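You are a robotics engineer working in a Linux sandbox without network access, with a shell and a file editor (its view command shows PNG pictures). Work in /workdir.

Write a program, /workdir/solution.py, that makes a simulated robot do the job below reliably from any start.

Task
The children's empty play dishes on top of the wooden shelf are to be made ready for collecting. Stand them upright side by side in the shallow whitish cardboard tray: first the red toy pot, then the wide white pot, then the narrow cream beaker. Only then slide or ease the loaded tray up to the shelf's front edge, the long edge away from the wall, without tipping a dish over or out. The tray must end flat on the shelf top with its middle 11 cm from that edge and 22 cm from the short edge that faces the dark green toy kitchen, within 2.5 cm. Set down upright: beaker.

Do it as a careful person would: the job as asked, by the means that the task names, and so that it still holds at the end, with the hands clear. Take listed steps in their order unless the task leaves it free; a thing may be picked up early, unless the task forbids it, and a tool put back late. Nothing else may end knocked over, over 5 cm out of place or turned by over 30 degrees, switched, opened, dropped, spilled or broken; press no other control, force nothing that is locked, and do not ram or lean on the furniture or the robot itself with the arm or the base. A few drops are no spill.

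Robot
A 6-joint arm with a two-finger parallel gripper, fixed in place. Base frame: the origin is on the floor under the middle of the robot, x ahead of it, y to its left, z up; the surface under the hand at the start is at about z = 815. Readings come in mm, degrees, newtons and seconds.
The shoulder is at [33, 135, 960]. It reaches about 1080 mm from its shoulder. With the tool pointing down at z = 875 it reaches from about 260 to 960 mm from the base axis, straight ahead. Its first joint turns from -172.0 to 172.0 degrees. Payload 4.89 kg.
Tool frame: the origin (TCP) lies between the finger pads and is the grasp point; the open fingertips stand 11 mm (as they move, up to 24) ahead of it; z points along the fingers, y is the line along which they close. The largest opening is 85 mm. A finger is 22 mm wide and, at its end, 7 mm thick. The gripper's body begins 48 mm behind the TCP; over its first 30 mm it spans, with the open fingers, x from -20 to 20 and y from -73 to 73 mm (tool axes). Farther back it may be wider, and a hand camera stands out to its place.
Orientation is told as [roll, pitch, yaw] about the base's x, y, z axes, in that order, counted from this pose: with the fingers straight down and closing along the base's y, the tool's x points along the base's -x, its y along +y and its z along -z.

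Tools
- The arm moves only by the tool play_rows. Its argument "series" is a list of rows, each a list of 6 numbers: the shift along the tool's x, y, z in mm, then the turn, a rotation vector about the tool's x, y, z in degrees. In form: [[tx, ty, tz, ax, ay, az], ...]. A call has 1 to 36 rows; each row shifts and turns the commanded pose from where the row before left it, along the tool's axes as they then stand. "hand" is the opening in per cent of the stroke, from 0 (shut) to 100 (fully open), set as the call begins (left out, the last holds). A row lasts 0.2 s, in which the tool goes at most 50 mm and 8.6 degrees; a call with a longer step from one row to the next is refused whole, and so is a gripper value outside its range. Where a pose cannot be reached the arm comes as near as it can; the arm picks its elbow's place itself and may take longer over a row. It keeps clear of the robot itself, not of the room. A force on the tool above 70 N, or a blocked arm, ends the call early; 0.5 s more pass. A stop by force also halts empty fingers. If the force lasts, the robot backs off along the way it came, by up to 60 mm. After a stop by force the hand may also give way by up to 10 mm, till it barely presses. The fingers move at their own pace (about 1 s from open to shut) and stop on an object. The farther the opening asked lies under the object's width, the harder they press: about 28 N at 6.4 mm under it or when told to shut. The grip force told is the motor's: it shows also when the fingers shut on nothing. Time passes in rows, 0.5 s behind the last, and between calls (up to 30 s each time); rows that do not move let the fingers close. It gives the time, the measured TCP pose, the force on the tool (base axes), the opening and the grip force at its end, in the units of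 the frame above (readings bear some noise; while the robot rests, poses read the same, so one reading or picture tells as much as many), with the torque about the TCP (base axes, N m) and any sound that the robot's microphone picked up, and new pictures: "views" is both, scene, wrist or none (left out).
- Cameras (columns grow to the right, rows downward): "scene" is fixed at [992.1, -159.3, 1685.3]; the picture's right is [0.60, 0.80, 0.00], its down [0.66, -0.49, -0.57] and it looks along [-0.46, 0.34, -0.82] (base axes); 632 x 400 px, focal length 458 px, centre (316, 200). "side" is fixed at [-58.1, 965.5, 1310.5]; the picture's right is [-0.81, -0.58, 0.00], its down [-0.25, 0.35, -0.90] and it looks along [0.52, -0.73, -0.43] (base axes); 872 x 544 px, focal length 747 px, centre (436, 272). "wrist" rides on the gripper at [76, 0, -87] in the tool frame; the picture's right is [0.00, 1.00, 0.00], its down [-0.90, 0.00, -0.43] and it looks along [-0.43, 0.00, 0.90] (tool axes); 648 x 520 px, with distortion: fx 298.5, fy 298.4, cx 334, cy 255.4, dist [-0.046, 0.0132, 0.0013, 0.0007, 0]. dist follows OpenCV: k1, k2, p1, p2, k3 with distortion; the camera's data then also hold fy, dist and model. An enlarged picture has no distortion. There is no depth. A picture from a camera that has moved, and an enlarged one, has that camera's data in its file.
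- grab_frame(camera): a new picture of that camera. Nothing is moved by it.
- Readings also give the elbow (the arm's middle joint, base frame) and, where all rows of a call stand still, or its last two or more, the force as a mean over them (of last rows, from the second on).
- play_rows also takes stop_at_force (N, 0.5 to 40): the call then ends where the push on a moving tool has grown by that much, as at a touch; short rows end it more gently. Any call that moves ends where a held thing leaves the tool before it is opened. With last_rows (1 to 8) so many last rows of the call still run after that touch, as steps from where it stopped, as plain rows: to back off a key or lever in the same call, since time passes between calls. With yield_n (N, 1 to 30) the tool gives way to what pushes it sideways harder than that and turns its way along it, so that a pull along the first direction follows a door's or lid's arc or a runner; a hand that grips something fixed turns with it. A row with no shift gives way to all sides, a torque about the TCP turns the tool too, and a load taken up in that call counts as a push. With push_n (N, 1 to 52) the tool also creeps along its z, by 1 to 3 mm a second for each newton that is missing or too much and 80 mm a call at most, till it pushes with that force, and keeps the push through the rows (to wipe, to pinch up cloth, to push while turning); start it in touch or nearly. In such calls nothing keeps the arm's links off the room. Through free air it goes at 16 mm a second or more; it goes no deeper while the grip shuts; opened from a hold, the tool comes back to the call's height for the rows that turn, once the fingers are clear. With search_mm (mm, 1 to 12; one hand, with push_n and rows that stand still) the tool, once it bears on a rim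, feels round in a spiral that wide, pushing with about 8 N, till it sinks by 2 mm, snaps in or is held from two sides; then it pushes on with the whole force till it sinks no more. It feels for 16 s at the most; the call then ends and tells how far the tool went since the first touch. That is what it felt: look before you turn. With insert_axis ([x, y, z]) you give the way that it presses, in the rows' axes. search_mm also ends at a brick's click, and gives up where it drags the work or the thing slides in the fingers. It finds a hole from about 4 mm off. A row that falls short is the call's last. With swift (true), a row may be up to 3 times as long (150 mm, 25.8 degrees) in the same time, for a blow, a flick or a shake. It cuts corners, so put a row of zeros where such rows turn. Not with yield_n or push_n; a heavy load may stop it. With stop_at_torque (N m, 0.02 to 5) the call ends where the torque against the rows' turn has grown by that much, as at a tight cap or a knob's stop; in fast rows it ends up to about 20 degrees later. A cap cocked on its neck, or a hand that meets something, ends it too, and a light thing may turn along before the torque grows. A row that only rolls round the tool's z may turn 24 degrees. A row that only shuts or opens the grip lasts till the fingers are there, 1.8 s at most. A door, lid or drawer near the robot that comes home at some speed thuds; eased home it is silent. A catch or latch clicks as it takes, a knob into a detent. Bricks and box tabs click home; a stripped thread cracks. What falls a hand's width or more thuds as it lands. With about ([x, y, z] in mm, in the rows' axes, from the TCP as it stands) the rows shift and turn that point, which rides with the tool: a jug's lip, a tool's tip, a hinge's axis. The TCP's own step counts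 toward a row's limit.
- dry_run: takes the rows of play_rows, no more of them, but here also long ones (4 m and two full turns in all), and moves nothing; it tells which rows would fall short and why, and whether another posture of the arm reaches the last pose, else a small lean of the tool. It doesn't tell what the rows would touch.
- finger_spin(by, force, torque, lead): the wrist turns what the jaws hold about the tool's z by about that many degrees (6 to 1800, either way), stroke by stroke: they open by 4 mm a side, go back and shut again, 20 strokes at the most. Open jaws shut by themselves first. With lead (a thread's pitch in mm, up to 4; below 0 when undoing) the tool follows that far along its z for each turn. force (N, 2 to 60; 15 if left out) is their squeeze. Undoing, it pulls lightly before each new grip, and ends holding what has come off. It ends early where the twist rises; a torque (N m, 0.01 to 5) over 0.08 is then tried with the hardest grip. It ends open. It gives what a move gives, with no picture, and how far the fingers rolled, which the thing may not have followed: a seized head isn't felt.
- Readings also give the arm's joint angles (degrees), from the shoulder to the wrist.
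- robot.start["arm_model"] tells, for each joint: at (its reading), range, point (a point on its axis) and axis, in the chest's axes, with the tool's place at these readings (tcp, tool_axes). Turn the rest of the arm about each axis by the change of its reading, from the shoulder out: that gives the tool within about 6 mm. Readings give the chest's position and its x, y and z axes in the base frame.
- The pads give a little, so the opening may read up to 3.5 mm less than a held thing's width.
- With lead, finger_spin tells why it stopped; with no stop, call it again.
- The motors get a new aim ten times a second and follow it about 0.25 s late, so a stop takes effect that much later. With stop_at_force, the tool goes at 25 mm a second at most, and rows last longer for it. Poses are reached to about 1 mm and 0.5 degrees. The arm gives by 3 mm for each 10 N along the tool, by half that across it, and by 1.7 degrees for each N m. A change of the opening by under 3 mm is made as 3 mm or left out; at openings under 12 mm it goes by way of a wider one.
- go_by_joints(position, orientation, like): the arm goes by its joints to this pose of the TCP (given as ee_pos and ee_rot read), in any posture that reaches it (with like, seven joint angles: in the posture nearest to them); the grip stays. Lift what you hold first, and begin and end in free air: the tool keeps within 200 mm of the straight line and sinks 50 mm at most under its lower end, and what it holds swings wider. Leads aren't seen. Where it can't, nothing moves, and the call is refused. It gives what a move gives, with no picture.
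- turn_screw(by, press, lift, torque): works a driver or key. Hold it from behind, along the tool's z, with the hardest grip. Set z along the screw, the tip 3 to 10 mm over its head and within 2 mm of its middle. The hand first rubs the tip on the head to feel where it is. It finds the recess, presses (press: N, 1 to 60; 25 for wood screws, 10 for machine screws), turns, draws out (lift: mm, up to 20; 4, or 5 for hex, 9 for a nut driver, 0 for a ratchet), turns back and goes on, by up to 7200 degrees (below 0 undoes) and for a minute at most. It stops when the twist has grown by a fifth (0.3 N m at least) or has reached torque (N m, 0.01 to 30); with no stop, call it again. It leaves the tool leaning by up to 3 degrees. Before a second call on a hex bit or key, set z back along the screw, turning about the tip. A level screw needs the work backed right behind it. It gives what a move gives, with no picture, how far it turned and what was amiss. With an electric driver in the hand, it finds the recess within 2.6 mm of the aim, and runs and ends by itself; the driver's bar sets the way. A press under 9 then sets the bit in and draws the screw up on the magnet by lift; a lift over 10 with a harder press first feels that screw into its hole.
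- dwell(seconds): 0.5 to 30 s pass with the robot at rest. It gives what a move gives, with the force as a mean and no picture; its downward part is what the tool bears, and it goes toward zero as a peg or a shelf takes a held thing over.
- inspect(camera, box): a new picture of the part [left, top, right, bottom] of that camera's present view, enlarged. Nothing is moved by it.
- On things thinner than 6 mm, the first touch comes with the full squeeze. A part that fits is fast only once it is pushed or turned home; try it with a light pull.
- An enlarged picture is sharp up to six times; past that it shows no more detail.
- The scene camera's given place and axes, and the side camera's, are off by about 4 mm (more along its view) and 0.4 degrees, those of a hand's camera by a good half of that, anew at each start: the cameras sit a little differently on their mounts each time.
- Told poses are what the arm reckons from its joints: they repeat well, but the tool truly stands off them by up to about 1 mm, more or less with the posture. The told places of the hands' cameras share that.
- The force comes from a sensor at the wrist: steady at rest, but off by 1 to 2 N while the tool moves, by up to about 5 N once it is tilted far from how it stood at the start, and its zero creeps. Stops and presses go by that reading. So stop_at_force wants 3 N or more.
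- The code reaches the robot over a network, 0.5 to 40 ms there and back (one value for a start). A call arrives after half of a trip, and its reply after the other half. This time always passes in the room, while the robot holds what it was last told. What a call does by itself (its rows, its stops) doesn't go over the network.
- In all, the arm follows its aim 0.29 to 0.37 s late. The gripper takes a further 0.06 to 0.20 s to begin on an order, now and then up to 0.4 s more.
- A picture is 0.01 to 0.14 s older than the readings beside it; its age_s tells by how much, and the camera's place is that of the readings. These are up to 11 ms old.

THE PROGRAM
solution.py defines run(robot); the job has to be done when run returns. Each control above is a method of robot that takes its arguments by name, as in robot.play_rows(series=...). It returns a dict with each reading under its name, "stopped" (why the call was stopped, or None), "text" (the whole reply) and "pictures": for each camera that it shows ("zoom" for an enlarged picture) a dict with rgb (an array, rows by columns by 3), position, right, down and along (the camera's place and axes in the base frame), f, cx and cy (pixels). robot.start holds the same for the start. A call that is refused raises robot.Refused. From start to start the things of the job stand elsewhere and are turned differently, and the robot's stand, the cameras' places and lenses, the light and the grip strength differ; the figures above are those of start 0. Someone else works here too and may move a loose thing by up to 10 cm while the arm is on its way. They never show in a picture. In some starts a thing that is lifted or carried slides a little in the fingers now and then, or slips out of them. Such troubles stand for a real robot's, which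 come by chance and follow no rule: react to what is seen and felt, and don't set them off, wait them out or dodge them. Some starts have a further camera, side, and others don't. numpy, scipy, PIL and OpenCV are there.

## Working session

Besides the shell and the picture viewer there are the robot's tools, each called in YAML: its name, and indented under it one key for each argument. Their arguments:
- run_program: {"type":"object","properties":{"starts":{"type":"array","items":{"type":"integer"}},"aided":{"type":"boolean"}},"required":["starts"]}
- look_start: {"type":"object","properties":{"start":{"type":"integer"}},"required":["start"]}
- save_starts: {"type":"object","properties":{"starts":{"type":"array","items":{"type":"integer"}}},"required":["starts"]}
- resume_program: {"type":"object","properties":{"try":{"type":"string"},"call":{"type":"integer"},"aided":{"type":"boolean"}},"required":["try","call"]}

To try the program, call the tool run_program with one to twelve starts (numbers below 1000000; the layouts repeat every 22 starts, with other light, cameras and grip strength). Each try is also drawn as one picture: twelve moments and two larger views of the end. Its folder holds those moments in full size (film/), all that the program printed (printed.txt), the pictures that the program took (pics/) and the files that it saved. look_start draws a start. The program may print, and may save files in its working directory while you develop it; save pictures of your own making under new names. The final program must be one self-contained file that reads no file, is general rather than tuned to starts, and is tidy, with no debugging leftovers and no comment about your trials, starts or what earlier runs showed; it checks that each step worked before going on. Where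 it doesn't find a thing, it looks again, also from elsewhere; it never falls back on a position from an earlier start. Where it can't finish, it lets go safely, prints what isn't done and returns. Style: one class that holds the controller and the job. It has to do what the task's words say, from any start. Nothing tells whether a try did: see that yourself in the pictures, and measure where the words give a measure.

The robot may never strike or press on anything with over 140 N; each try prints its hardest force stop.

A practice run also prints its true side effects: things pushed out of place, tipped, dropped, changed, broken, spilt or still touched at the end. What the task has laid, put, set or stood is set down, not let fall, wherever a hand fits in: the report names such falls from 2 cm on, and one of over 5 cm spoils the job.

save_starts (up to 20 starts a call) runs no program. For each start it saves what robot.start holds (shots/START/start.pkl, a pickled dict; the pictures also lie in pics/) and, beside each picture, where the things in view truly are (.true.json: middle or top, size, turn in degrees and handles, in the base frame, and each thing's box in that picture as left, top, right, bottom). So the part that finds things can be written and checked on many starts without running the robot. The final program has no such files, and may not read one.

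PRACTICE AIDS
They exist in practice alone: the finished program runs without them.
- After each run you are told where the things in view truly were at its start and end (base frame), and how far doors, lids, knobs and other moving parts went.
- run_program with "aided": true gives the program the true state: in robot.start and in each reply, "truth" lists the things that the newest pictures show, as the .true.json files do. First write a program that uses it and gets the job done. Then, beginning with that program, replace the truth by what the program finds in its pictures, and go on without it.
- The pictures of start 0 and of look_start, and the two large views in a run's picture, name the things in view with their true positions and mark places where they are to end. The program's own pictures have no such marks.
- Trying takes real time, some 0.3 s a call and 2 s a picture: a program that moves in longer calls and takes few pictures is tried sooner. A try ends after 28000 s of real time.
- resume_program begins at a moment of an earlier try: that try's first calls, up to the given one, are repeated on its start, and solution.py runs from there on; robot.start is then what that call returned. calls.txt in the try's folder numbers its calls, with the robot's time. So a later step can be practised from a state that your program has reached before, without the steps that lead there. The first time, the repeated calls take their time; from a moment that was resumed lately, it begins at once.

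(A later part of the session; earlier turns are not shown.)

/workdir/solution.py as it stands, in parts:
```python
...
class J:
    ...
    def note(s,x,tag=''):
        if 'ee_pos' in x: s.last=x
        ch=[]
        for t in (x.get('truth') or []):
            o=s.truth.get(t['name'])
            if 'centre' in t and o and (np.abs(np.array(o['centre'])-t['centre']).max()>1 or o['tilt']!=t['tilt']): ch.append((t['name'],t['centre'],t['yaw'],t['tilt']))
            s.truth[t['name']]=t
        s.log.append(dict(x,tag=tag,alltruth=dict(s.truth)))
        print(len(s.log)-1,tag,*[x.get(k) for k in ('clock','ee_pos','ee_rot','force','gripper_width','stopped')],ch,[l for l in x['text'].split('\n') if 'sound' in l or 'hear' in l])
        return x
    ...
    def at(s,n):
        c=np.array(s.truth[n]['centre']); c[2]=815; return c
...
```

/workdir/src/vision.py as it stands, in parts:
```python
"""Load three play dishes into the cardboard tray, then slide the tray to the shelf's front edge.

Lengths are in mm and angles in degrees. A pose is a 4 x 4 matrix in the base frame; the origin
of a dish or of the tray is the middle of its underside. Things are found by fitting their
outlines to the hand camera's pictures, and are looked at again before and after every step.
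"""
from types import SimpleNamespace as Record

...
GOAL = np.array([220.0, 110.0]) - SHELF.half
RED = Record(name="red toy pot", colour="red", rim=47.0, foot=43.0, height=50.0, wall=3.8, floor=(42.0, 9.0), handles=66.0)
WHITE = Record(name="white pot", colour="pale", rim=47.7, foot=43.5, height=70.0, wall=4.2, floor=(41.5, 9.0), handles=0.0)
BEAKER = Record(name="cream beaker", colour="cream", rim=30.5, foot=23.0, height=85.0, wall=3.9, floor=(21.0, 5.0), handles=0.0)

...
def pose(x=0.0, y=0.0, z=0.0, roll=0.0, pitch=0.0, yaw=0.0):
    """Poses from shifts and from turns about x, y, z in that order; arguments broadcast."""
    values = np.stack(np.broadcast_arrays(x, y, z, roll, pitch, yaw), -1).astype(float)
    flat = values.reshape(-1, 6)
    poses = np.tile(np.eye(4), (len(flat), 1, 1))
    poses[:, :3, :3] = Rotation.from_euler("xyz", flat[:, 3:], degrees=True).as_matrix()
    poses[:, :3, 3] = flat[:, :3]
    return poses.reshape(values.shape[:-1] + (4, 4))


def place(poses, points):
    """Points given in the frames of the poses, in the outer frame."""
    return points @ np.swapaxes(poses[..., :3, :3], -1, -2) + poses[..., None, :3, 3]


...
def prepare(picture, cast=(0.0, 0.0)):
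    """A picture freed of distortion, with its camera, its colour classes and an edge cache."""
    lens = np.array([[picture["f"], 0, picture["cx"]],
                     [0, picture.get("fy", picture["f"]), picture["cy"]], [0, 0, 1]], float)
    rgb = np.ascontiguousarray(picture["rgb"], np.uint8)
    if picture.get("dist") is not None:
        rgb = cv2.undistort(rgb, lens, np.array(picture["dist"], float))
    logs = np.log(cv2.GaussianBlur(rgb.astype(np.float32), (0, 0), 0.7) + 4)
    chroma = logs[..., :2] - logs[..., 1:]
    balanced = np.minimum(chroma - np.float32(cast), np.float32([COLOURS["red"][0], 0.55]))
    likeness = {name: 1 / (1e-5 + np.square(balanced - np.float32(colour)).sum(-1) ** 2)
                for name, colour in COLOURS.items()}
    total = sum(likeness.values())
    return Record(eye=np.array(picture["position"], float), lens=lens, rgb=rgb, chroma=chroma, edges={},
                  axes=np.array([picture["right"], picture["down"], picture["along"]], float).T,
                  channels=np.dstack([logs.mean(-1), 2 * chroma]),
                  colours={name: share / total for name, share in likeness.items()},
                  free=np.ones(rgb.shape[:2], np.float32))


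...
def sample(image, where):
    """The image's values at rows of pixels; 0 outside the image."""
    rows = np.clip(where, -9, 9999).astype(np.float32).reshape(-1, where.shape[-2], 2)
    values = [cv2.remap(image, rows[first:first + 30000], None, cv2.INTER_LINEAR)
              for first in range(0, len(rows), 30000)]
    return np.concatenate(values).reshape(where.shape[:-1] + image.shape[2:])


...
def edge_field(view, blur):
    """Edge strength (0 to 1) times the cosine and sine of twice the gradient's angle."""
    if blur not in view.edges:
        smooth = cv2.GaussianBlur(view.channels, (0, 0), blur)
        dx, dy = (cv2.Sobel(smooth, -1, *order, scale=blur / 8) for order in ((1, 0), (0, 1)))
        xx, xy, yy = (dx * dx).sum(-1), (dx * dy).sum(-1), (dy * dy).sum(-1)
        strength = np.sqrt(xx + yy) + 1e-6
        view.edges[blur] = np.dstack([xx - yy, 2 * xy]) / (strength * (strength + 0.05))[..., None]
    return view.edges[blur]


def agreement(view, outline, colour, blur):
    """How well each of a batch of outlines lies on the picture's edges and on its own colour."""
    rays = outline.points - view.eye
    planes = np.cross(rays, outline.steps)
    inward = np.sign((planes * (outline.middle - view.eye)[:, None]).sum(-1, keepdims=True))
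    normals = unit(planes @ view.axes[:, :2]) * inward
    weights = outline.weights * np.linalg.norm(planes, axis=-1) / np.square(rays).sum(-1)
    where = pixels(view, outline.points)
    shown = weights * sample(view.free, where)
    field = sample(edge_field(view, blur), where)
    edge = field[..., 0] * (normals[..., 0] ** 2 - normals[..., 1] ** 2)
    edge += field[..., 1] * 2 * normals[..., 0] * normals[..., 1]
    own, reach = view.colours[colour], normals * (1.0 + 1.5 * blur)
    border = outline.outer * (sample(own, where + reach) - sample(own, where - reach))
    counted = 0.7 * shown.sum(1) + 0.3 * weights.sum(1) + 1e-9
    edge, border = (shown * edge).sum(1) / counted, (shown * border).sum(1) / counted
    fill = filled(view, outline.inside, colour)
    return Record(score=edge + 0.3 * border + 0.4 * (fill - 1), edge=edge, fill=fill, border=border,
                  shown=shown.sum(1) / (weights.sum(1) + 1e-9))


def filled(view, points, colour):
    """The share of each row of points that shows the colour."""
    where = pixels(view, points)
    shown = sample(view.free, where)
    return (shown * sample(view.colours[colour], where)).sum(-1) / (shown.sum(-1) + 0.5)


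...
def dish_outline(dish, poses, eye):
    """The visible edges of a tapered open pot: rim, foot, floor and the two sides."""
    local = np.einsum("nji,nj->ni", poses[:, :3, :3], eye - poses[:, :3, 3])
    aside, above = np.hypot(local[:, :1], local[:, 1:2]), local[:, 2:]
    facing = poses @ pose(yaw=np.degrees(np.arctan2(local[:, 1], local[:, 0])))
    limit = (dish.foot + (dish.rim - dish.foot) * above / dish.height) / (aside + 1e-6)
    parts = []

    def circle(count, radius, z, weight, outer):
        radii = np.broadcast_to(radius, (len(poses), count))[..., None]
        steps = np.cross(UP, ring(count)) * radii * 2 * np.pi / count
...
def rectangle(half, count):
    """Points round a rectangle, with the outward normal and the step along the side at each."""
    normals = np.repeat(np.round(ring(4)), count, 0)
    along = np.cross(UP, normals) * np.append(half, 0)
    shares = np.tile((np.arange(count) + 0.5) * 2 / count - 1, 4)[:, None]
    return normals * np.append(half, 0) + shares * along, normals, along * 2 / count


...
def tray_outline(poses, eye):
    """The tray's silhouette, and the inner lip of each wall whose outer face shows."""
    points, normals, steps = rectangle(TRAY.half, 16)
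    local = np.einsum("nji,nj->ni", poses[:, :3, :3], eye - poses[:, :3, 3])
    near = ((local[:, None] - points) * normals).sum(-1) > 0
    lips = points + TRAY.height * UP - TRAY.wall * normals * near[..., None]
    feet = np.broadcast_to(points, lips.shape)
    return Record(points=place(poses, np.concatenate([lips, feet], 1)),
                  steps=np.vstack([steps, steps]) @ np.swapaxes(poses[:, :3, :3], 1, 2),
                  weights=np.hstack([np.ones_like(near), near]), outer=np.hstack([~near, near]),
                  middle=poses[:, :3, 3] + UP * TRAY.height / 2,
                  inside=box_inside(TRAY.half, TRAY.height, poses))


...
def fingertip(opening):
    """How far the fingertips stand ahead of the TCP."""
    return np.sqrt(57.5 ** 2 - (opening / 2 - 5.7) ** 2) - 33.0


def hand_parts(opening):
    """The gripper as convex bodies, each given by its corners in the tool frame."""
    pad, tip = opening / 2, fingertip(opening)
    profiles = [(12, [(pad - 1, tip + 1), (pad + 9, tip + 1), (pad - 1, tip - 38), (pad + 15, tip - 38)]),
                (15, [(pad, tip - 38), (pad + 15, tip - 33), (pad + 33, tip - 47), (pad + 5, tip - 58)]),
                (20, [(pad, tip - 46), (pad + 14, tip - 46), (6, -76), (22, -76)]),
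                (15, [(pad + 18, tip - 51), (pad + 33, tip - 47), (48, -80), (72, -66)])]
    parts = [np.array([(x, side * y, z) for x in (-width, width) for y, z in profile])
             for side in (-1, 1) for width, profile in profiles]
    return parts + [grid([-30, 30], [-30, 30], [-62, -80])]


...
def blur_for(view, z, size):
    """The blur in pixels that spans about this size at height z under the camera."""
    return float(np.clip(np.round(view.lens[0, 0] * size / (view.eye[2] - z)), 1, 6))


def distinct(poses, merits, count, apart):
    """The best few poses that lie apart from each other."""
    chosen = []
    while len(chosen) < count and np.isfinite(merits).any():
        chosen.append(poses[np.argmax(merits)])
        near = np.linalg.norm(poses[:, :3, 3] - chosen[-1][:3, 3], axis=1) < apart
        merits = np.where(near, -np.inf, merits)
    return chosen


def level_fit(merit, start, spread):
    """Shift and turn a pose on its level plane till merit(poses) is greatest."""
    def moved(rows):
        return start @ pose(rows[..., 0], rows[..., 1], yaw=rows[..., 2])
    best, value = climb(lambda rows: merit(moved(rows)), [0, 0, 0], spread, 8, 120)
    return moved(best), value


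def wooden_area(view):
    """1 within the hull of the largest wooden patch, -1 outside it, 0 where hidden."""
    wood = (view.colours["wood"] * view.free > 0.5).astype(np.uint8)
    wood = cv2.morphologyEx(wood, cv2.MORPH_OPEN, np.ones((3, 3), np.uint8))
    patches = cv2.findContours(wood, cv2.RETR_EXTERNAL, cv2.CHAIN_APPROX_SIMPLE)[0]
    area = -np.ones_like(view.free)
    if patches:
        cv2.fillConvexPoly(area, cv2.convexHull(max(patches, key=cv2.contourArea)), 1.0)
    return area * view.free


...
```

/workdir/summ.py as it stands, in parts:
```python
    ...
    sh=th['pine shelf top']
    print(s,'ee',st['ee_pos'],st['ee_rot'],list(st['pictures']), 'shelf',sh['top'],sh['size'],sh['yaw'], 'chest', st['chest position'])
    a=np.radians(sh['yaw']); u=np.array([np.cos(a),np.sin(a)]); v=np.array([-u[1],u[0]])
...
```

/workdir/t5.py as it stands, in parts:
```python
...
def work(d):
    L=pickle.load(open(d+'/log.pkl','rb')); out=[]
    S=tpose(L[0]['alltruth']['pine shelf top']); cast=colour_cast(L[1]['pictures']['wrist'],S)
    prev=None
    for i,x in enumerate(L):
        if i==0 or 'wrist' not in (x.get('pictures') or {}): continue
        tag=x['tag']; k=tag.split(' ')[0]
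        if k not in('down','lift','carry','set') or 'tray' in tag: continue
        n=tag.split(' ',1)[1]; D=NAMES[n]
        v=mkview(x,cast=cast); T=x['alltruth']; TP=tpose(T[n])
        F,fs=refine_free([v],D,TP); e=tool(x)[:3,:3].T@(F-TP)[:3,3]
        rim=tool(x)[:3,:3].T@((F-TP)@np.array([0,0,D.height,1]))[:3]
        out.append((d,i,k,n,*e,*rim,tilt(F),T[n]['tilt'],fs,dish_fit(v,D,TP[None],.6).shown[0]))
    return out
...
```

```bash
cd /workdir; cat > src/main.py <<'E'
"""Load three play dishes into the cardboard tray, then slide the tray to the shelf's front edge.

Lengths are in mm and angles in degrees. A pose is a 4 x 4 matrix in the base frame; the origin
of a dish or of the tray is the middle of its underside. The shelf's pose lies in the middle of
its top, with y toward the wall. Things are found by fitting their outlines to the hand camera's
pictures, and are looked at again before and after every step.
"""
from types import SimpleNamespace as Record

import cv2
import numpy as np
from numpy.linalg import inv, norm
from scipy.spatial.transform import Rotation

UP = np.array([0.0, 0.0, 1.0])
POINTING_DOWN = np.diag([-1.0, 1.0, -1.0, 1.0])
STROKE = 85.0
WRIST_BEHIND_TCP = 242.0
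WRIST_REACH = 905.0

# Finger openings: on the way in, when gripping and when letting go.
PINCH = Record(open=30.0, shut=0.0, loose=22.0)
SPAN = Record(open=85.0, shut=50.0, loose=78.0)

# Colours as (log red/green, log green/blue) under neutral light.
COLOURS = {"wood": (0.29, 0.47), "red": (0.62, 0.19), "cream": (0.14, 0.37), "pale": (0.02, 0.13)}

SHELF = Record(half=np.array([388.0, 229.0]), top=815.0)
TRAY = Record(name="tray", half=np.array([146.0, 106.0]), height=32.0, wall=3.2, floor=4.0, jaws=PINCH)
FROM_KITCHEN_EDGE, FROM_FRONT_EDGE = 220.0, 110.0

# rim, foot and handles are radii; floor is the inner radius and height. A dish is gripped
# "aside" of its axis and "depth" under its rim, with the hand leaning to match its taper.
RED = Record(name="red toy pot", colour="red", rim=47.0, foot=43.0, height=50.0, wall=3.8,
             floor=(42.0, 9.0), handles=66.0, jaws=PINCH, aside=43.5, depth=2.0, lean=5.0,
             slot=(80.0, -30.0))
WHITE = Record(name="white pot", colour="pale", rim=47.7, foot=43.5, height=70.0, wall=4.2,
               floor=(41.5, 9.0), handles=0.0, jaws=PINCH, aside=43.5, depth=2.0, lean=2.5,
               slot=(-20.0, 20.0))
BEAKER = Record(name="cream beaker", colour="cream", rim=30.5, foot=23.0, height=85.0, wall=3.9,
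                floor=(21.0, 5.0), handles=0.0, jaws=SPAN, aside=0.0, depth=15.0, lean=0.0,
                slot=(-100.0, -40.0))
DISHES = (RED, WHITE, BEAKER)
THINGS = (TRAY, *DISHES)
HANDLE = Record(half_width=11.0, depth=7.0)

# Scores of an outline: beyond doubt, enough for a new place, enough for the expected place.
SURE, FOUND, FAIR = 0.6, 0.42, 0.3
UPRIGHT = 12.0
CARRY_HEIGHT = 46.0
LOOKOUT_HEIGHT = 360.0
TOLERANCE = 10.0
ROUNDS = 16


# ---------------------------------------------------------------- geometry

def unit(vectors):
    return vectors / (norm(vectors, axis=-1, keepdims=True) + 1e-9)


def wrap(angle, period=360.0):
    return (angle + period / 2) % period - period / 2


def pose(x=0.0, y=0.0, z=0.0, roll=0.0, pitch=0.0, yaw=0.0):
    """Poses from shifts and from turns about x, y, z in that order; arguments broadcast."""
    values = np.stack(np.broadcast_arrays(x, y, z, roll, pitch, yaw), -1).astype(float)
    flat = values.reshape(-1, 6)
    poses = np.tile(np.eye(4), (len(flat), 1, 1))
    poses[:, :3, :3] = Rotation.from_euler("xyz", flat[:, 3:], degrees=True).as_matrix()
    poses[:, :3, 3] = flat[:, :3]
    return poses.reshape(values.shape[:-1] + (4, 4))


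def place(poses, points):
    """Points given in the frames of the poses, in the outer frame."""
    return points @ np.swapaxes(poses[..., :3, :3], -1, -2) + poses[..., None, :3, 3]


def heading(poses):
    return np.degrees(np.arctan2(poses[..., 1, 0], poses[..., 0, 0]))


def tilt(poses):
    return np.degrees(np.arccos(np.clip(poses[..., 2, 2], -1, 1)))


def distance(first, second):
    return norm(first[..., :3, 3] - second[..., :3, 3], axis=-1)


def turn(first, second):
    """The rotation vectors, in the first poses' axes, that turn them into the second."""
    return np.degrees(Rotation.from_matrix((inv(first) @ second)[..., :3, :3]).as_rotvec())


def between(start, end, shares):
    """The poses at these shares of the straight way from start to end."""
    poses = np.tile(start, (len(shares), 1, 1))
    turns = Rotation.from_rotvec(np.radians(np.outer(shares, turn(start, end))))
    poses[:, :3, :3] = start[:3, :3] @ turns.as_matrix()
    poses[:, :3, 3] += np.outer(shares, end[:3, 3] - start[:3, 3])
    return poses


def path(corners, step):
    """Poses along the straight ways through the corners, at most a step (or step / 5 degrees) apart."""
    legs = [corners[0][None]]
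    for start, end in zip(corners, corners[1:]):
        count = int(max(distance(start, end), 5 * norm(turn(start, end))) / step) + 1
        legs.append(between(start, end, np.arange(1, count + 1) / count))
    return np.concatenate(legs)


def ring(count):
    angles = np.arange(count) * 2 * np.pi / count
    return np.stack([np.cos(angles), np.sin(angles), np.zeros(count)], -1)


def grid(*axes):
    return np.stack(np.meshgrid(*axes, indexing="ij"), -1).reshape(-1, len(axes))


def rectangle(half, count):
    """Points round a rectangle, with the outward normal and the step along the side at each."""
    normals = np.repeat(np.round(ring(4)), count, 0)
    along = np.cross(UP, normals) * np.append(half, 0)
    shares = np.tile((np.arange(count) + 0.5) * 2 / count - 1, 4)[:, None]
    return normals * np.append(half, 0) + shares * along, normals, along * 2 / count


def outside(*excesses):
    """The signed distance from a box or cylinder, from the excess along each of its axes."""
    excesses = np.stack(excesses)
    return norm(np.maximum(excesses, 0), axis=0) + np.minimum(excesses.max(0), 0)


def climb(merit, spread, rounds=9, count=150):
    """Maximise merit(rows of parameters) near zero by the cross-entropy method."""
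    random = np.random.default_rng(0)
    best = middle = np.zeros(len(spread))
    cover = np.diag(np.square(spread, dtype=float))
    for _ in range(rounds):
        rows = np.vstack([best, middle, random.multivariate_normal(middle, cover, count)])
        elite = rows[np.argsort(-merit(rows))[:count // 8]]
        best, offsets = elite[0], elite - middle
        cover = 0.15 * cover + 0.85 * offsets.T @ offsets / len(elite)
        middle = elite.mean(0)
    return best


# ---------------------------------------------------------------- shapes

def fingertip(opening):
    """How far the fingertips stand ahead of the TCP."""
    return np.sqrt(57.5 ** 2 - (opening / 2 - 5.7) ** 2) - 33.0


def hand_parts(opening):
    """The gripper as convex bodies, each given by its corners in the tool frame."""
    pad, tip = opening / 2, fingertip(opening)
    profiles = [(12, [(pad - 1, tip + 1), (pad + 9, tip + 1), (pad - 1, tip - 38), (pad + 15, tip - 38)]),
                (15, [(pad, tip - 38), (pad + 15, tip - 33), (pad + 33, tip - 47), (pad + 5, tip - 58)]),
                (20, [(pad, tip - 46), (pad + 14, tip - 46), (6, -76), (22, -76)]),
                (15, [(pad + 18, tip - 51), (pad + 33, tip - 47), (48, -80), (72, -66)])]
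    parts = [np.array([(x, side * y, z) for x in (-width, width) for y, z in profile])
             for side in (-1, 1) for width, profile in profiles]
    return parts + [grid([-30, 30], [-30, 30], [-62, -80])]


def hand_balls(opening):
    """Fingers, body, camera and wrist as balls: rows of x, y, z and radius in the tool frame."""
    pad, tip = opening / 2, fingertip(opening)
    finger = [(pad + 4, tip - 4, 5.5), (pad + 5, tip - 15, 7), (pad + 7, tip - 28, 9),
              (pad + 18, tip - 46, 15), (pad / 2 + 40, tip / 2 - 60, 15), (58, -72, 15)]
    return np.array([(x, side * y, z, radius) for y, z, radius in finger for x in (-7, 7) for side in (-1, 1)]
                    + [(0, 0, -95, 42), (0, 0, -145, 45), (0, 0, -195, 50), (0, 0, -250, 65),
                       (80, 0, -98, 28), (48, 0, -120, 22)], float)


def dish_hull(dish, count=24):
    """Points round a dish's foot, waist and rim."""
    return np.vstack([ring(count) * (dish.foot + share * (dish.rim - dish.foot)) + share * dish.height * UP
                      for share in (0.0, 0.5, 1.0)])


def dish_balls(dish):
    """A dish with its handles as balls of no radius."""
    reach, width = dish.handles, HANDLE.half_width
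    handles = grid([-reach, reach], [-width, 0, width], [dish.height - HANDLE.depth])
    return np.pad(np.vstack([dish_hull(dish), handles]), ((0, 0), (0, 1)))


def distance_from(thing, points):
    """The signed distance of points, given in a thing's frame, from a dish or from the tray's walls."""
    x, y, z = np.moveaxis(points, -1, 0)
    beyond = np.abs(z - thing.height / 2) - thing.height / 2
    if thing is TRAY:
        across = np.maximum(np.abs(x) - TRAY.half[0], np.abs(y) - TRAY.half[1])
        return outside(np.abs(across + TRAY.wall / 2) - TRAY.wall / 2, beyond)
    return np.minimum(outside(np.hypot(x, y) - thing.rim, beyond),
                      outside(np.abs(x) - thing.handles, np.abs(y) - HANDLE.half_width, beyond))


def in_tray(tray, poses, margin=0.0):
    return (np.abs((inv(tray) @ poses)[..., :2, 3]) < TRAY.half - margin).all(-1)


def resting(dish, poses, tray):
    """The poses of a dish, raised or lowered till it touches the shelf or the tray's floor."""
    sine = np.hypot(poses[..., 0, 2], poses[..., 1, 2])
    lowest = np.minimum(-dish.foot * sine, dish.height * poses[..., 2, 2] - dish.rim * sine)
    ground = SHELF.top + (0.0 if tray is None else TRAY.floor * in_tray(tray, poses))
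    poses = poses.copy()
    poses[..., 2, 3] = ground - lowest
    return poses


def standing(dish, poses, tray):
    return resting(dish, pose(poses[..., 0, 3], poses[..., 1, 3], yaw=heading(poses)), tray)


def grips(dish, pitches):
    """Poses of the tool in a dish's frame, all round it, and how much less each is liked."""
    spin, side, pitch = grid(np.arange(0, 360, 15), [-1, 1] if dish.aside else [0], pitches).T
    at_rim = pose(yaw=spin) @ pose(y=side * dish.aside, z=dish.height - dish.depth) @ POINTING_DOWN
    poses = at_rim @ pose(roll=side * dish.lean) @ pose(z=10, pitch=pitch) @ pose(z=-10)
    from_midway = np.abs(wrap(spin, 180)) * (dish.handles > 0)
    return poses[from_midway <= 45], (0.15 * from_midway + 0.1 * np.abs(pitch))[from_midway <= 45]


# ---------------------------------------------------------------- pictures

def prepare(picture, cast=(0.0, 0.0)):
    """A picture freed of distortion, with its camera, its colour classes and an edge cache."""
    lens = np.array([[picture["f"], 0, picture["cx"]],
                     [0, picture.get("fy", picture["f"]), picture["cy"]], [0, 0, 1]], float)
    rgb = np.ascontiguousarray(picture["rgb"], np.uint8)
    if picture.get("dist") is not None:
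        rgb = cv2.undistort(rgb, lens, np.array(picture["dist"], float))
    logs = np.log(cv2.GaussianBlur(rgb.astype(np.float32), (0, 0), 0.7) + 4)
    chroma = logs[..., :2] - logs[..., 1:] - np.float32(cast)
    capped = np.minimum(chroma, np.float32([COLOURS["red"][0], 0.55]))
    likeness = {name: 1 / (1e-5 + np.square(capped - np.float32(colour)).sum(-1) ** 2)
                for name, colour in COLOURS.items()}
    total = sum(likeness.values())
    return Record(eye=np.array(picture["position"], float), lens=lens, chroma=chroma, edges={},
                  axes=np.array([picture["right"], picture["down"], picture["along"]], float).T,
                  channels=np.dstack([logs.mean(-1), 2 * chroma]),
                  colours={name: share / total for name, share in likeness.items()},
                  free=np.ones(rgb.shape[:2], np.float32))


def pixels(view, points):
    local = (points - view.eye) @ view.axes
    found = local[..., :2] / np.maximum(local[..., 2:], 1.0) * np.diag(view.lens)[:2]
    return found + view.lens[:2, 2]


def sample(image, where):
    """The image's values at rows of pixels; 0 outside the image."""
    rows = np.clip(where, -9, 9999).astype(np.float32).reshape(-1, where.shape[-2], 2)
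    values = [cv2.remap(image, rows[first:first + 30000], None, cv2.INTER_LINEAR)
              for first in range(0, len(rows), 30000)]
    return np.concatenate(values).reshape(where.shape[:-1] + image.shape[2:])


def covered(view, bodies):
    """The view with all that lies behind these convex bodies marked as hidden."""
    free = view.free.copy()
    for corners in bodies:
        hull = cv2.convexHull(np.clip(pixels(view, corners), -5000, 5000).astype(np.int32))
        cv2.fillConvexPoly(free, hull, 0.0)
    return Record(**{**vars(view), "free": free})


def blur_for(view, z, size):
    """The blur in pixels that spans about this size at height z under the camera."""
    return float(np.clip(np.round(view.lens[0, 0] * size / max(view.eye[2] - z, 50)), 1, 6))


def edge_field(view, blur):
    """Edge strength (0 to 1) times the cosine and sine of twice the gradient's angle."""
    if blur not in view.edges:
        smooth = cv2.GaussianBlur(view.channels, (0, 0), blur)
        dx, dy = (cv2.Sobel(smooth, -1, *order, scale=blur / 8) for order in ((1, 0), (0, 1)))
        xx, xy, yy = (dx * dx).sum(-1), (dx * dy).sum(-1), (dy * dy).sum(-1)
        strength = np.sqrt(xx + yy) + 1e-6
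        view.edges[blur] = np.dstack([xx - yy, 2 * xy]) / (strength * (strength + 0.05))[..., None]
    return view.edges[blur]


def filled(view, points, colour):
    """The share of each row of points that shows the colour."""
    where = pixels(view, points)
    shown = sample(view.free, where)
    return (shown * sample(view.colours[colour], where)).sum(-1) / (shown.sum(-1) + 0.5)


def agreement(view, outline, colour, blur):
    """How well each of a batch of outlines lies on the picture's edges and on its own colour."""
    rays = outline.points - view.eye
    planes = np.cross(rays, outline.steps)
    inward = np.sign((planes * (outline.middle - view.eye)[:, None]).sum(-1, keepdims=True))
    normals = unit(planes @ view.axes[:, :2]) * inward
    weights = outline.weights * norm(planes, axis=-1) / np.square(rays).sum(-1)
    where = pixels(view, outline.points)
    shown = weights * sample(view.free, where)
    field = sample(edge_field(view, blur), where)
    edge = field[..., 0] * (normals[..., 0] ** 2 - normals[..., 1] ** 2)
    edge += field[..., 1] * 2 * normals[..., 0] * normals[..., 1]
    own, reach = view.colours[colour], normals * (1.0 + 1.5 * blur)
    border = outline.outer * (sample(own, where + reach) - sample(own, where - reach))
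    counted = 0.7 * shown.sum(1) + 0.3 * weights.sum(1) + 1e-9
    score = (shown * (edge + 0.3 * border)).sum(1) / counted
    return Record(score=score + 0.4 * (filled(view, outline.inside, colour) - 1),
                  shown=shown.sum(1) / (weights.sum(1) + 1e-9))


# ---------------------------------------------------------------- outlines

def dish_inside(dish, poses):
    levels = [(0.8 * dish.rim, dish.height), (0.4 * dish.rim, dish.height), (0.8 * dish.foot, 4.0)]
    return place(poses, np.vstack([ring(7) * radius + z * UP for radius, z in levels]))


def dish_outline(dish, poses, eye):
    """The visible edges of a tapered open pot: rim, foot, floor and the two sides."""
    local = np.einsum("nji,nj->ni", poses[:, :3, :3], eye - poses[:, :3, 3])
    aside, above = np.hypot(local[:, :1], local[:, 1:2]), local[:, 2:]
    facing = poses @ pose(yaw=np.degrees(np.arctan2(local[:, 1], local[:, 0])))
    limit = (dish.foot + (dish.rim - dish.foot) * above / dish.height) / (aside + 1e-6)
    parts = []

    def circle(count, radius, z, weight, outer):
        radii = np.broadcast_to(radius, (len(poses), count))[..., None]
        steps = np.cross(UP, ring(count)) * radii * 2 * np.pi / count
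        parts.append((ring(count) * radii + z * UP, steps, weight, outer))

    near, open_to_view = ring(40)[:, 0] > limit, above > dish.height
    circle(40, dish.rim - dish.wall * (near & open_to_view), dish.height,
           near | open_to_view, near ^ open_to_view)
    near = ring(24)[:, 0] > limit
    circle(24, dish.foot, 0.0, near | (above < 0), near ^ (above < 0))
    radius, z = dish.floor
    share = (dish.height - z) / np.maximum(above - z, 1e-6)
    through = np.hypot((1 - share) * radius * ring(24)[:, 0] + share * aside,
                       (1 - share) * radius * ring(24)[:, 1]) < dish.rim - 1.5 * dish.wall
    circle(24, radius, z, 0.5 * (through & open_to_view), np.zeros_like(through))
    cosine, shares = np.clip(limit, -1, 1), (np.arange(6)[:, None] + 0.5) / 6
    for side in (-1, 1):
        out = np.stack([cosine, side * np.sqrt(1 - cosine ** 2), 0 * cosine], -1)
        line = out * (dish.rim - dish.foot) + dish.height * UP
        shown = np.repeat(np.abs(limit) < 1, 6, 1)
        parts.append((out * dish.foot + shares * line, np.repeat(line / 6, 6, 1), shown, shown))
    points, steps, weights, outer = (np.concatenate(part, 1) for part in zip(*parts))
    return Record(points=place(facing, points), weights=weights, outer=outer,
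                  steps=steps @ np.swapaxes(facing[:, :3, :3], 1, 2),
                  middle=place(poses, UP[None] * dish.height / 2)[:, 0],
                  inside=dish_inside(dish, poses))


def handle_outline(dish, poses):
    points, _, steps = rectangle(np.array([dish.handles, HANDLE.half_width]), 30)
    keep = np.abs(points[:, 0]) > dish.rim + 2
    level = (dish.height - HANDLE.depth) * UP
    along = np.linspace(dish.rim + 5, dish.handles - 4, 3)
    inside = grid(np.append(-along, along), [-6, 0, 6], [0]) + level
    return Record(points=place(poses, points[keep] + level), weights=1.0, outer=1.0,
                  steps=steps[keep] @ np.swapaxes(poses[:, :3, :3], 1, 2),
                  middle=place(poses, level[None])[:, 0], inside=place(poses, inside))


def box_inside(half, z, poses):
    points = grid(np.linspace(-0.92, 0.92, 7) * half[0], np.linspace(-0.9, 0.9, 5) * half[1], [z])
    return place(poses, points)


def tray_outline(poses, eye):
    """The tray's silhouette, and the inner lip of each wall whose outer face shows."""
    points, normals, steps = rectangle(TRAY.half, 16)
    local = np.einsum("nji,nj->ni", poses[:, :3, :3], eye - poses[:, :3, 3])
    near = ((local[:, None] - points) * normals).sum(-1) > 0
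    lips = points + TRAY.height * UP - TRAY.wall * normals * near[..., None]
    feet = np.broadcast_to(points, lips.shape)
    return Record(points=place(poses, np.concatenate([lips, feet], 1)),
                  steps=np.vstack([steps, steps]) @ np.swapaxes(poses[:, :3, :3], 1, 2),
                  weights=np.hstack([np.ones_like(near), near]), outer=np.hstack([~near, near]),
                  middle=poses[:, :3, 3] + UP * TRAY.height / 2,
                  inside=box_inside(TRAY.half, TRAY.height, poses))


def shelf_outline(poses):
    points, _, steps = rectangle(SHELF.half, 40)
    return Record(points=place(poses, points), weights=1.0, outer=1.0, middle=poses[:, :3, 3],
                  steps=steps @ np.swapaxes(poses[:, :3, :3], 1, 2),
                  inside=box_inside(SHELF.half, 0.0, poses))


# ---------------------------------------------------------------- finding the shelf

def level_fit(merit, start, spread):
    """Shift and turn a pose on its level plane till merit(poses) is greatest."""
    def moved(rows):
        return start @ pose(rows[..., 0], rows[..., 1], yaw=rows[..., 2])
    return moved(climb(lambda rows: merit(moved(rows)), spread))


def wooden_area(view):
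    """1 within the hull of the largest wooden patch, -1 outside it, 0 where hidden."""
    wood = (view.colours["wood"] * view.free > 0.5).astype(np.uint8)
    wood = cv2.morphologyEx(wood, cv2.MORPH_OPEN, np.ones((3, 3), np.uint8))
    patches = cv2.findContours(wood, cv2.RETR_EXTERNAL, cv2.CHAIN_APPROX_SIMPLE)[0]
    area = -np.ones_like(view.free)
    if patches:
        cv2.fillConvexPoly(area, cv2.convexHull(max(patches, key=cv2.contourArea)), 1.0)
    return area * view.free


def rough_shelf(views, tool):
    """The shelf top as the rectangle under the tool that is wood within and something else without."""
    areas = [wooden_area(view) for view in views]

    def merit(poses, band):
        return np.mean([sign * sample(area, pixels(view, place(poses, outline))).mean(-1)
                        for view, area in zip(views, areas) for sign in (1, -1)
                        for outline in [rectangle(SHELF.half - sign * band, 10)[0]]], 0)

    x, y, yaw = grid(*(np.arange(-half, half, 30) for half in SHELF.half), np.arange(0, 180, 10)).T
    poses = pose(tool[0, 3], tool[1, 3], SHELF.top, yaw=yaw) @ pose(x, y)
    shelf = poses[np.argmax(merit(poses, 50))]
    for spread in ([30, 30, 6], [10, 10, 2]):
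        shelf = level_fit(lambda poses: merit(poses, 30) + merit(poses, 8), shelf, spread)
    faces_robot = shelf[:2, 1] @ shelf[:2, 3] > 0
    return shelf @ pose(yaw=0 if faces_robot else 180)


def exact_shelf(views, shelf):
    """The shelf top fitted to its edges, and its score."""
    def merit(poses, blur):
        return np.mean([agreement(view, shelf_outline(poses), "wood", blur).score for view in views], 0)

    for blur, spread in ((4.0, [12, 12, 1.5]), (1.0, [3, 3, 0.4])):
        shelf = level_fit(lambda poses: merit(poses, blur), shelf, spread)
    return shelf, merit(shelf[None], 1.0)[0]


def colour_cast(views, shelf):
    """How far the shelf's colour in these views lies from that of wood."""
    points = place(shelf, grid(np.linspace(-330, 330, 40), np.linspace(-180, 100, 20), [0]))
    shades = [sample(view.chroma, where)[sample(view.free, where) > 0.9]
              for view in views for where in [pixels(view, points)]]
    return np.median(np.vstack(shades), 0) - COLOURS["wood"]


def green_beyond(view, shelf, end):
    """The share of green in what is seen past one short edge (-1 or 1) of the shelf."""
    green = (view.chroma[..., 0] < -0.25) & (view.chroma[..., 1] > -0.15)
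    points = grid(end * (SHELF.half[0] + np.arange(30, 300, 20)), np.arange(-200, 300, 20), [0])
    return sample(green * view.free, pixels(view, place(shelf, points))).mean()


# ---------------------------------------------------------------- finding the tray and the dishes

def fit(view, thing, poses, size):
    """The agreement of a thing at these poses with the view, blurred to about this size."""
    blur = blur_for(view, poses[0, 2, 3] + thing.height / 2, size)
    if thing is TRAY:
        return agreement(view, tray_outline(poses, view.eye), "pale", blur)
    return agreement(view, dish_outline(thing, poses, view.eye), thing.colour, blur)


def sighting(view, thing, where):
    agreed = fit(view, thing, where[None], 0.7)
    return Record(pose=where, score=agreed.score[0], shown=agreed.shown[0])


def best_of(sightings):
    return max(sightings, key=lambda seen: seen.score)


def distinct(poses, merits, count, apart):
    """The best few poses that lie apart from each other."""
    chosen = []
    while len(chosen) < count and np.isfinite(merits).any():
        chosen.append(poses[np.argmax(merits)])
        merits = np.where(distance(poses, chosen[-1]) < apart, -np.inf, merits)
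    return chosen


def refine_tray(view, tray):
    for size, spread in ((3.0, [5, 5, 2]), (0.7, [2, 2, 0.6])):
        tray = level_fit(lambda poses: fit(view, TRAY, poses, size).score, tray, spread)
    return sighting(view, TRAY, tray)


def search_tray(view, shelf):
    x, y, yaw = grid(*(np.arange(-half, half, 12) for half in SHELF.half - 70), np.arange(-90, 90, 7.5)).T
    poses = shelf @ pose(x, y, yaw=yaw)
    where = pixels(view, box_inside(TRAY.half, TRAY.height, poses))
    wood, pale = (sample(view.colours[name] * view.free, where).mean(1) for name in ("wood", "pale"))
    poses = poses[np.argsort(3 * wood - pale)[:2500]]
    starts = distinct(poses, fit(view, TRAY, poses, 5.0).score, 3, 15)
    return best_of(refine_tray(view, start) for start in starts)


def adjust_dish(view, dish, start, spread, settle=lambda poses: poses):
    """Shift a dish and sway it about its rim, by about spread (x, y, z, roll, pitch), till it fits."""
    def moved(rows):
        x, y, z, roll, pitch = np.moveaxis(rows, -1, 0)
        return settle(pose(x, y, z) @ start @ pose(z=dish.height, roll=roll, pitch=pitch) @ pose(z=-dish.height))

    for size, scale in ((2.0, 1.0), (0.7, 0.4)):
        start = moved(climb(lambda rows: fit(view, dish, moved(rows), size).score, scale * np.array(spread)))
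    return sighting(view, dish, start)


def refine_dish(view, dish, start, tray):
    """The dish near start: upright, unless it fits clearly better when it leans."""
    upright = adjust_dish(view, dish, start, [3, 3, 0, 0, 0], lambda poses: standing(dish, poses, tray))
    leaning = adjust_dish(view, dish, start, [3, 3, 0, 7, 7], lambda poses: resting(dish, poses, tray))
    return leaning if tilt(leaning.pose) > UPRIGHT and leaning.score > upright.score + 0.08 else upright


def search_standing(view, dish, shelf, tray):
    x, y = grid(*(np.arange(-half, half, 5) for half in SHELF.half + [30, 0])).T
    poses = standing(dish, shelf @ pose(x, y), tray)
    poses = poses[np.argsort(-filled(view, dish_inside(dish, poses), dish.colour))[:3500]]
    starts = distinct(poses, fit(view, dish, poses, 3.0).score, 2, 10)
    return best_of(refine_dish(view, dish, start, tray) for start in starts)


def search_fallen(view, dish, shelf, tray):
    x, y = grid(*(np.arange(-half, half, 8) for half in SHELF.half)).T
    middles = shelf @ pose(x, y, dish.rim)
    middles = middles[np.argsort(-filled(view, place(middles, ring(8) * 0.6 * dish.foot), dish.colour))[:1100]]
    poses, scores = [], []
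    for pitch, yaw in grid([25, 45, 70, 90], np.arange(0, 360, 15)):
        batch = resting(dish, middles @ pose(pitch=pitch, yaw=yaw) @ pose(z=-dish.height / 2), tray)
        poses.append(batch[np.argsort(-filled(view, dish_inside(dish, batch), dish.colour))[:700]])
        scores.append(fit(view, dish, poses[-1], 4.0).score)
    starts = distinct(np.concatenate(poses), np.concatenate(scores), 6, 12)
    return best_of(refine_dish(view, dish, start, tray) for start in starts)


def turn_to_handles(view, dish, start, earlier):
    """The pose turned about its axis till x runs through the handles, as seen or else as before."""
    poses = start @ pose(yaw=np.arange(-90.0, 90.0))
    blur = blur_for(view, start[2, 3] + dish.height, 1.5)
    scores = agreement(view, handle_outline(dish, poses), dish.colour, blur).score
    if scores.max() < FOUND and earlier is not None:
        scores = np.abs(poses[:, :3, 0] @ earlier[:3, 0])
    return poses[np.argmax(scores)]


# ---------------------------------------------------------------- the controller and the job

class TrayJob:
    """Surveys the shelf, does the next step that is due, and repeats that till all is done.

    A step that doesn't go as expected raises RuntimeError; the hand then backs off and the
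    next round starts from what is really there.
    """

    def __init__(self, robot):
        self.robot = robot
        self.read(robot.start)
        self.shoulder = np.add(robot.start["chest position"], robot.start["arm_model"]["point"][0])
        self.cast = np.zeros(2)
        self.shelf = self.goal = None
        self.at = {}
        self.held = None
        self.jaws = SPAN
        self.setbacks = 0
        self.undone = "finding the shelf, loading the dishes and sliding the tray"

    # ------------------------------------------------------------ the job

    def run(self):
        for _ in range(ROUNDS):
            try:
                if not self.next_step():
                    print("Done: the dishes stand in the tray, and the tray is at the front edge.")
                    return
            except (RuntimeError, self.robot.Refused) as trouble:
                print(f"Setback: {trouble}.")
                self.setbacks += 1
                self.back_off()
        self.give_up()

    def next_step(self):
        """Look at the shelf and do the step that is due; False if none is left."""
        if self.goal is None:
            self.find_shelf()
        self.survey()
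        waiting = [dish for dish in DISHES if not self.is_loaded(dish)]
        self.undone = ", ".join([f"loading the {dish.name}" for dish in waiting] + ["sliding the tray"])
        if waiting:
            self.load(self.held.dish if self.held else waiting[0])
        elif distance(self.at[TRAY.name], self.goal) > TOLERANCE:
            self.slide_tray()
        else:
            return False
        return True

    def is_loaded(self, dish):
        where = self.at.get(dish.name)
        return (where is not None and tilt(where) < UPRIGHT
                and in_tray(self.at[TRAY.name], where, dish.foot - 8))

    def load(self, dish):
        """Stand a dish in the tray; one that has fallen over is first stood on the shelf."""
        if self.held:
            spots = self.held.spots
        else:
            spots = self.tray_spots if tilt(self.at[dish.name]) < UPRIGHT else self.shelf_spots
            self.pick_up(dish, spots)
        self.set_down(spots)

    def pick_up(self, dish, spots):
        grip = self.grasp(dish, lambda: self.choose_grip(dish, spots))
        seen = adjust_dish(self.hand_view(), dish, self.tool @ inv(grip), [3, 3, 3, 4, 4])
        self.held = Record(dish=dish, spots=spots, pose=inv(grip), seen=inv(self.tool) @ seen.pose)
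        ground = self.at.pop(dish.name)
        lowest = place(ground, dish_hull(dish))[:, 2].min()
        self.go(pose(z=SHELF.top + CARRY_HEIGHT - lowest) @ self.tool, step=9)
        self.look()

    def set_down(self, spots):
        dish = self.held.dish
        for _ in range(4):
            goal, merit = self.choose_spot(dish, inv(self.held.pose), spots(dish))
            self.require(np.isfinite(merit), f"there is no room for the {dish.name}")
            above = pose(z=SHELF.top + CARRY_HEIGHT - (goal @ self.held.pose)[2, 3]) @ goal
            arrived = distance(self.tool, above) < 25 and norm(turn(self.tool, above)) < 20
            self.travel(above)
            if arrived:
                break
            self.require(TRAY.name not in self.look().missed, "the tray is no longer where it was")
        self.require(arrived, f"the place for the {dish.name} keeps changing")
        self.move(pose(z=-18) @ goal, step=4, stop_at_force=4)
        self.require(self.is_gripping() and abs(self.tool[2, 3] - goal[2, 3]) < 15,
                     f"the {dish.name} did not touch down at the expected height")
        self.at[dish.name] = standing(dish, self.tool @ self.held.pose, self.at[TRAY.name])
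        self.held = None
        self.let_go()

    def slide_tray(self):
        """Pinch the tray's wall and draw the tray over the shelf top to its goal."""
        grip = self.grasp(TRAY, self.choose_tray_grip)
        start = self.tool @ inv(grip)
        start = pose(start[0, 3], start[1, 3], SHELF.top, yaw=heading(start))
        shift = self.goal @ inv(start)
        self.go(shift @ self.tool, step=12, stop_at_force=20)
        self.require(self.is_gripping(), "the tray slipped out of the fingers")
        self.at = {name: shift @ where for name, where in self.at.items()}
        self.let_go()

    def grasp(self, thing, choose_grip):
        """Close in on a thing by stages, looking at each, and grip it; gives the tool's pose in its frame."""
        self.travel(self.at[thing.name] @ choose_grip() @ pose(z=-130), opening=thing.jaws.open)
        self.jaws = thing.jaws
        self.require(thing.name not in self.look().missed, f"the {thing.name} is no longer where it was")
        grip = choose_grip()
        self.travel(self.at[thing.name] @ grip @ pose(z=-60))
        grasp = self.confirm(thing, self.at[thing.name] @ grip)
        self.go(grasp @ pose(z=-60))
        self.go(grasp, step=10, stop_at_force=6)
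        self.confirm(thing, grasp)
        self.set_opening(thing.jaws.shut)
        self.require(self.is_gripping(), f"the fingers missed the {thing.name}")
        return grip

    def let_go(self):
        self.set_opening(self.jaws.loose)
        self.go(self.tool @ pose(z=-110), step=20)

    def back_off(self):
        """After a setback: free the fingers, unless they hold a dish, and rise clear of everything."""
        if not (self.held and self.is_gripping()):
            self.held = None
            if self.opening < self.jaws.loose - 3:
                self.set_opening(self.jaws.loose)
        rise = SHELF.top + 190 - self.tool[2, 3]
        if rise > 0:
            self.move(pose(z=rise) @ self.tool if self.held else self.tool @ pose(z=-rise), step=15)

    def give_up(self):
        if self.held:
            try:
                self.set_down(self.shelf_spots)
            except (RuntimeError, self.robot.Refused):
                self.move(pose(z=SHELF.top - self.tool[2, 3]) @ self.tool, step=4, stop_at_force=4)
                self.held = None
                self.back_off()
        print(f"Not done: {self.undone}.")

    @staticmethod
    def require(condition, trouble):
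        if not condition:
            raise RuntimeError(trouble)

    # ------------------------------------------------------------ seeing

    def hand_view(self, picture=None):
        picture = picture or self.robot.grab_frame(camera="wrist")["pictures"]["wrist"]
        return covered(prepare(picture, self.cast), [place(self.tool, part) for part in hand_parts(self.opening)])

    def lookout(self, shelf, along, yaw=0.0, lower=0.0):
        """A pose from which the hand camera looks across the shelf toward the wall."""
        return shelf @ pose(along, -85, LOOKOUT_HEIGHT - lower, yaw=90 + yaw) @ POINTING_DOWN

    def find_shelf(self):
        """Find the shelf top and the end at which the kitchen stands, and from them the tray's goal."""
        self.go(pose(z=SHELF.top + LOOKOUT_HEIGHT - self.tool[2, 3]) @ self.tool, opening=STROKE)
        scene = prepare(self.robot.grab_frame(camera="scene")["pictures"]["scene"])
        shelf = rough_shelf([scene, self.hand_view()], self.tool)
        sights = []
        for along in (-180, 150):
            self.go(self.lookout(shelf, along, yaw=self.variation(20)))
            sights.append((self.robot.grab_frame(camera="wrist")["pictures"]["wrist"], self.tool))

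        def views():
            return [covered(prepare(picture, self.cast), [place(tool, part) for part in hand_parts(STROKE)])
                    for picture, tool in sights]

        self.cast = self.cast + colour_cast(views(), shelf)
        shelf, score = exact_shelf(views(), rough_shelf(views(), self.tool))
        self.require(score > FOUND, "the shelf's edges were not found")
        left, right = (max(green_beyond(view, shelf, end) for view in views()) for end in (-1, 1))
        self.require(abs(left - right) > 0.04, "the green kitchen was not found")
        self.shelf = shelf
        self.goal = shelf @ pose(np.sign(right - left) * (SHELF.half[0] - FROM_KITCHEN_EDGE),
                                 FROM_FRONT_EDGE - SHELF.half[1])

    def survey(self):
        """Look from above, from as many places as it takes to see every thing well."""
        wanted = {thing.name for thing in THINGS if not (self.held and thing is self.held.dish)}
        alongs = [(inv(self.shelf) @ where)[0, 3] for where in self.at.values()] or [150]
        middle = np.clip((min(alongs) + max(alongs)) / 2, -180, 150)
        lookouts = [(middle, 0, 0), (-180, 0, 30), (150, 0, 30), (0, -35, 60), (180, 30, 90), (-200, 30, 90)]
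        for count, (along, yaw, lower) in enumerate(lookouts):
            self.travel(self.lookout(self.shelf, along, yaw, lower), opening=None if self.held else STROKE)
            outcome = self.look(doubted=wanted if count else ())
            wanted -= outcome.clear
            if not wanted:
                return
            for name in wanted & outcome.missed:
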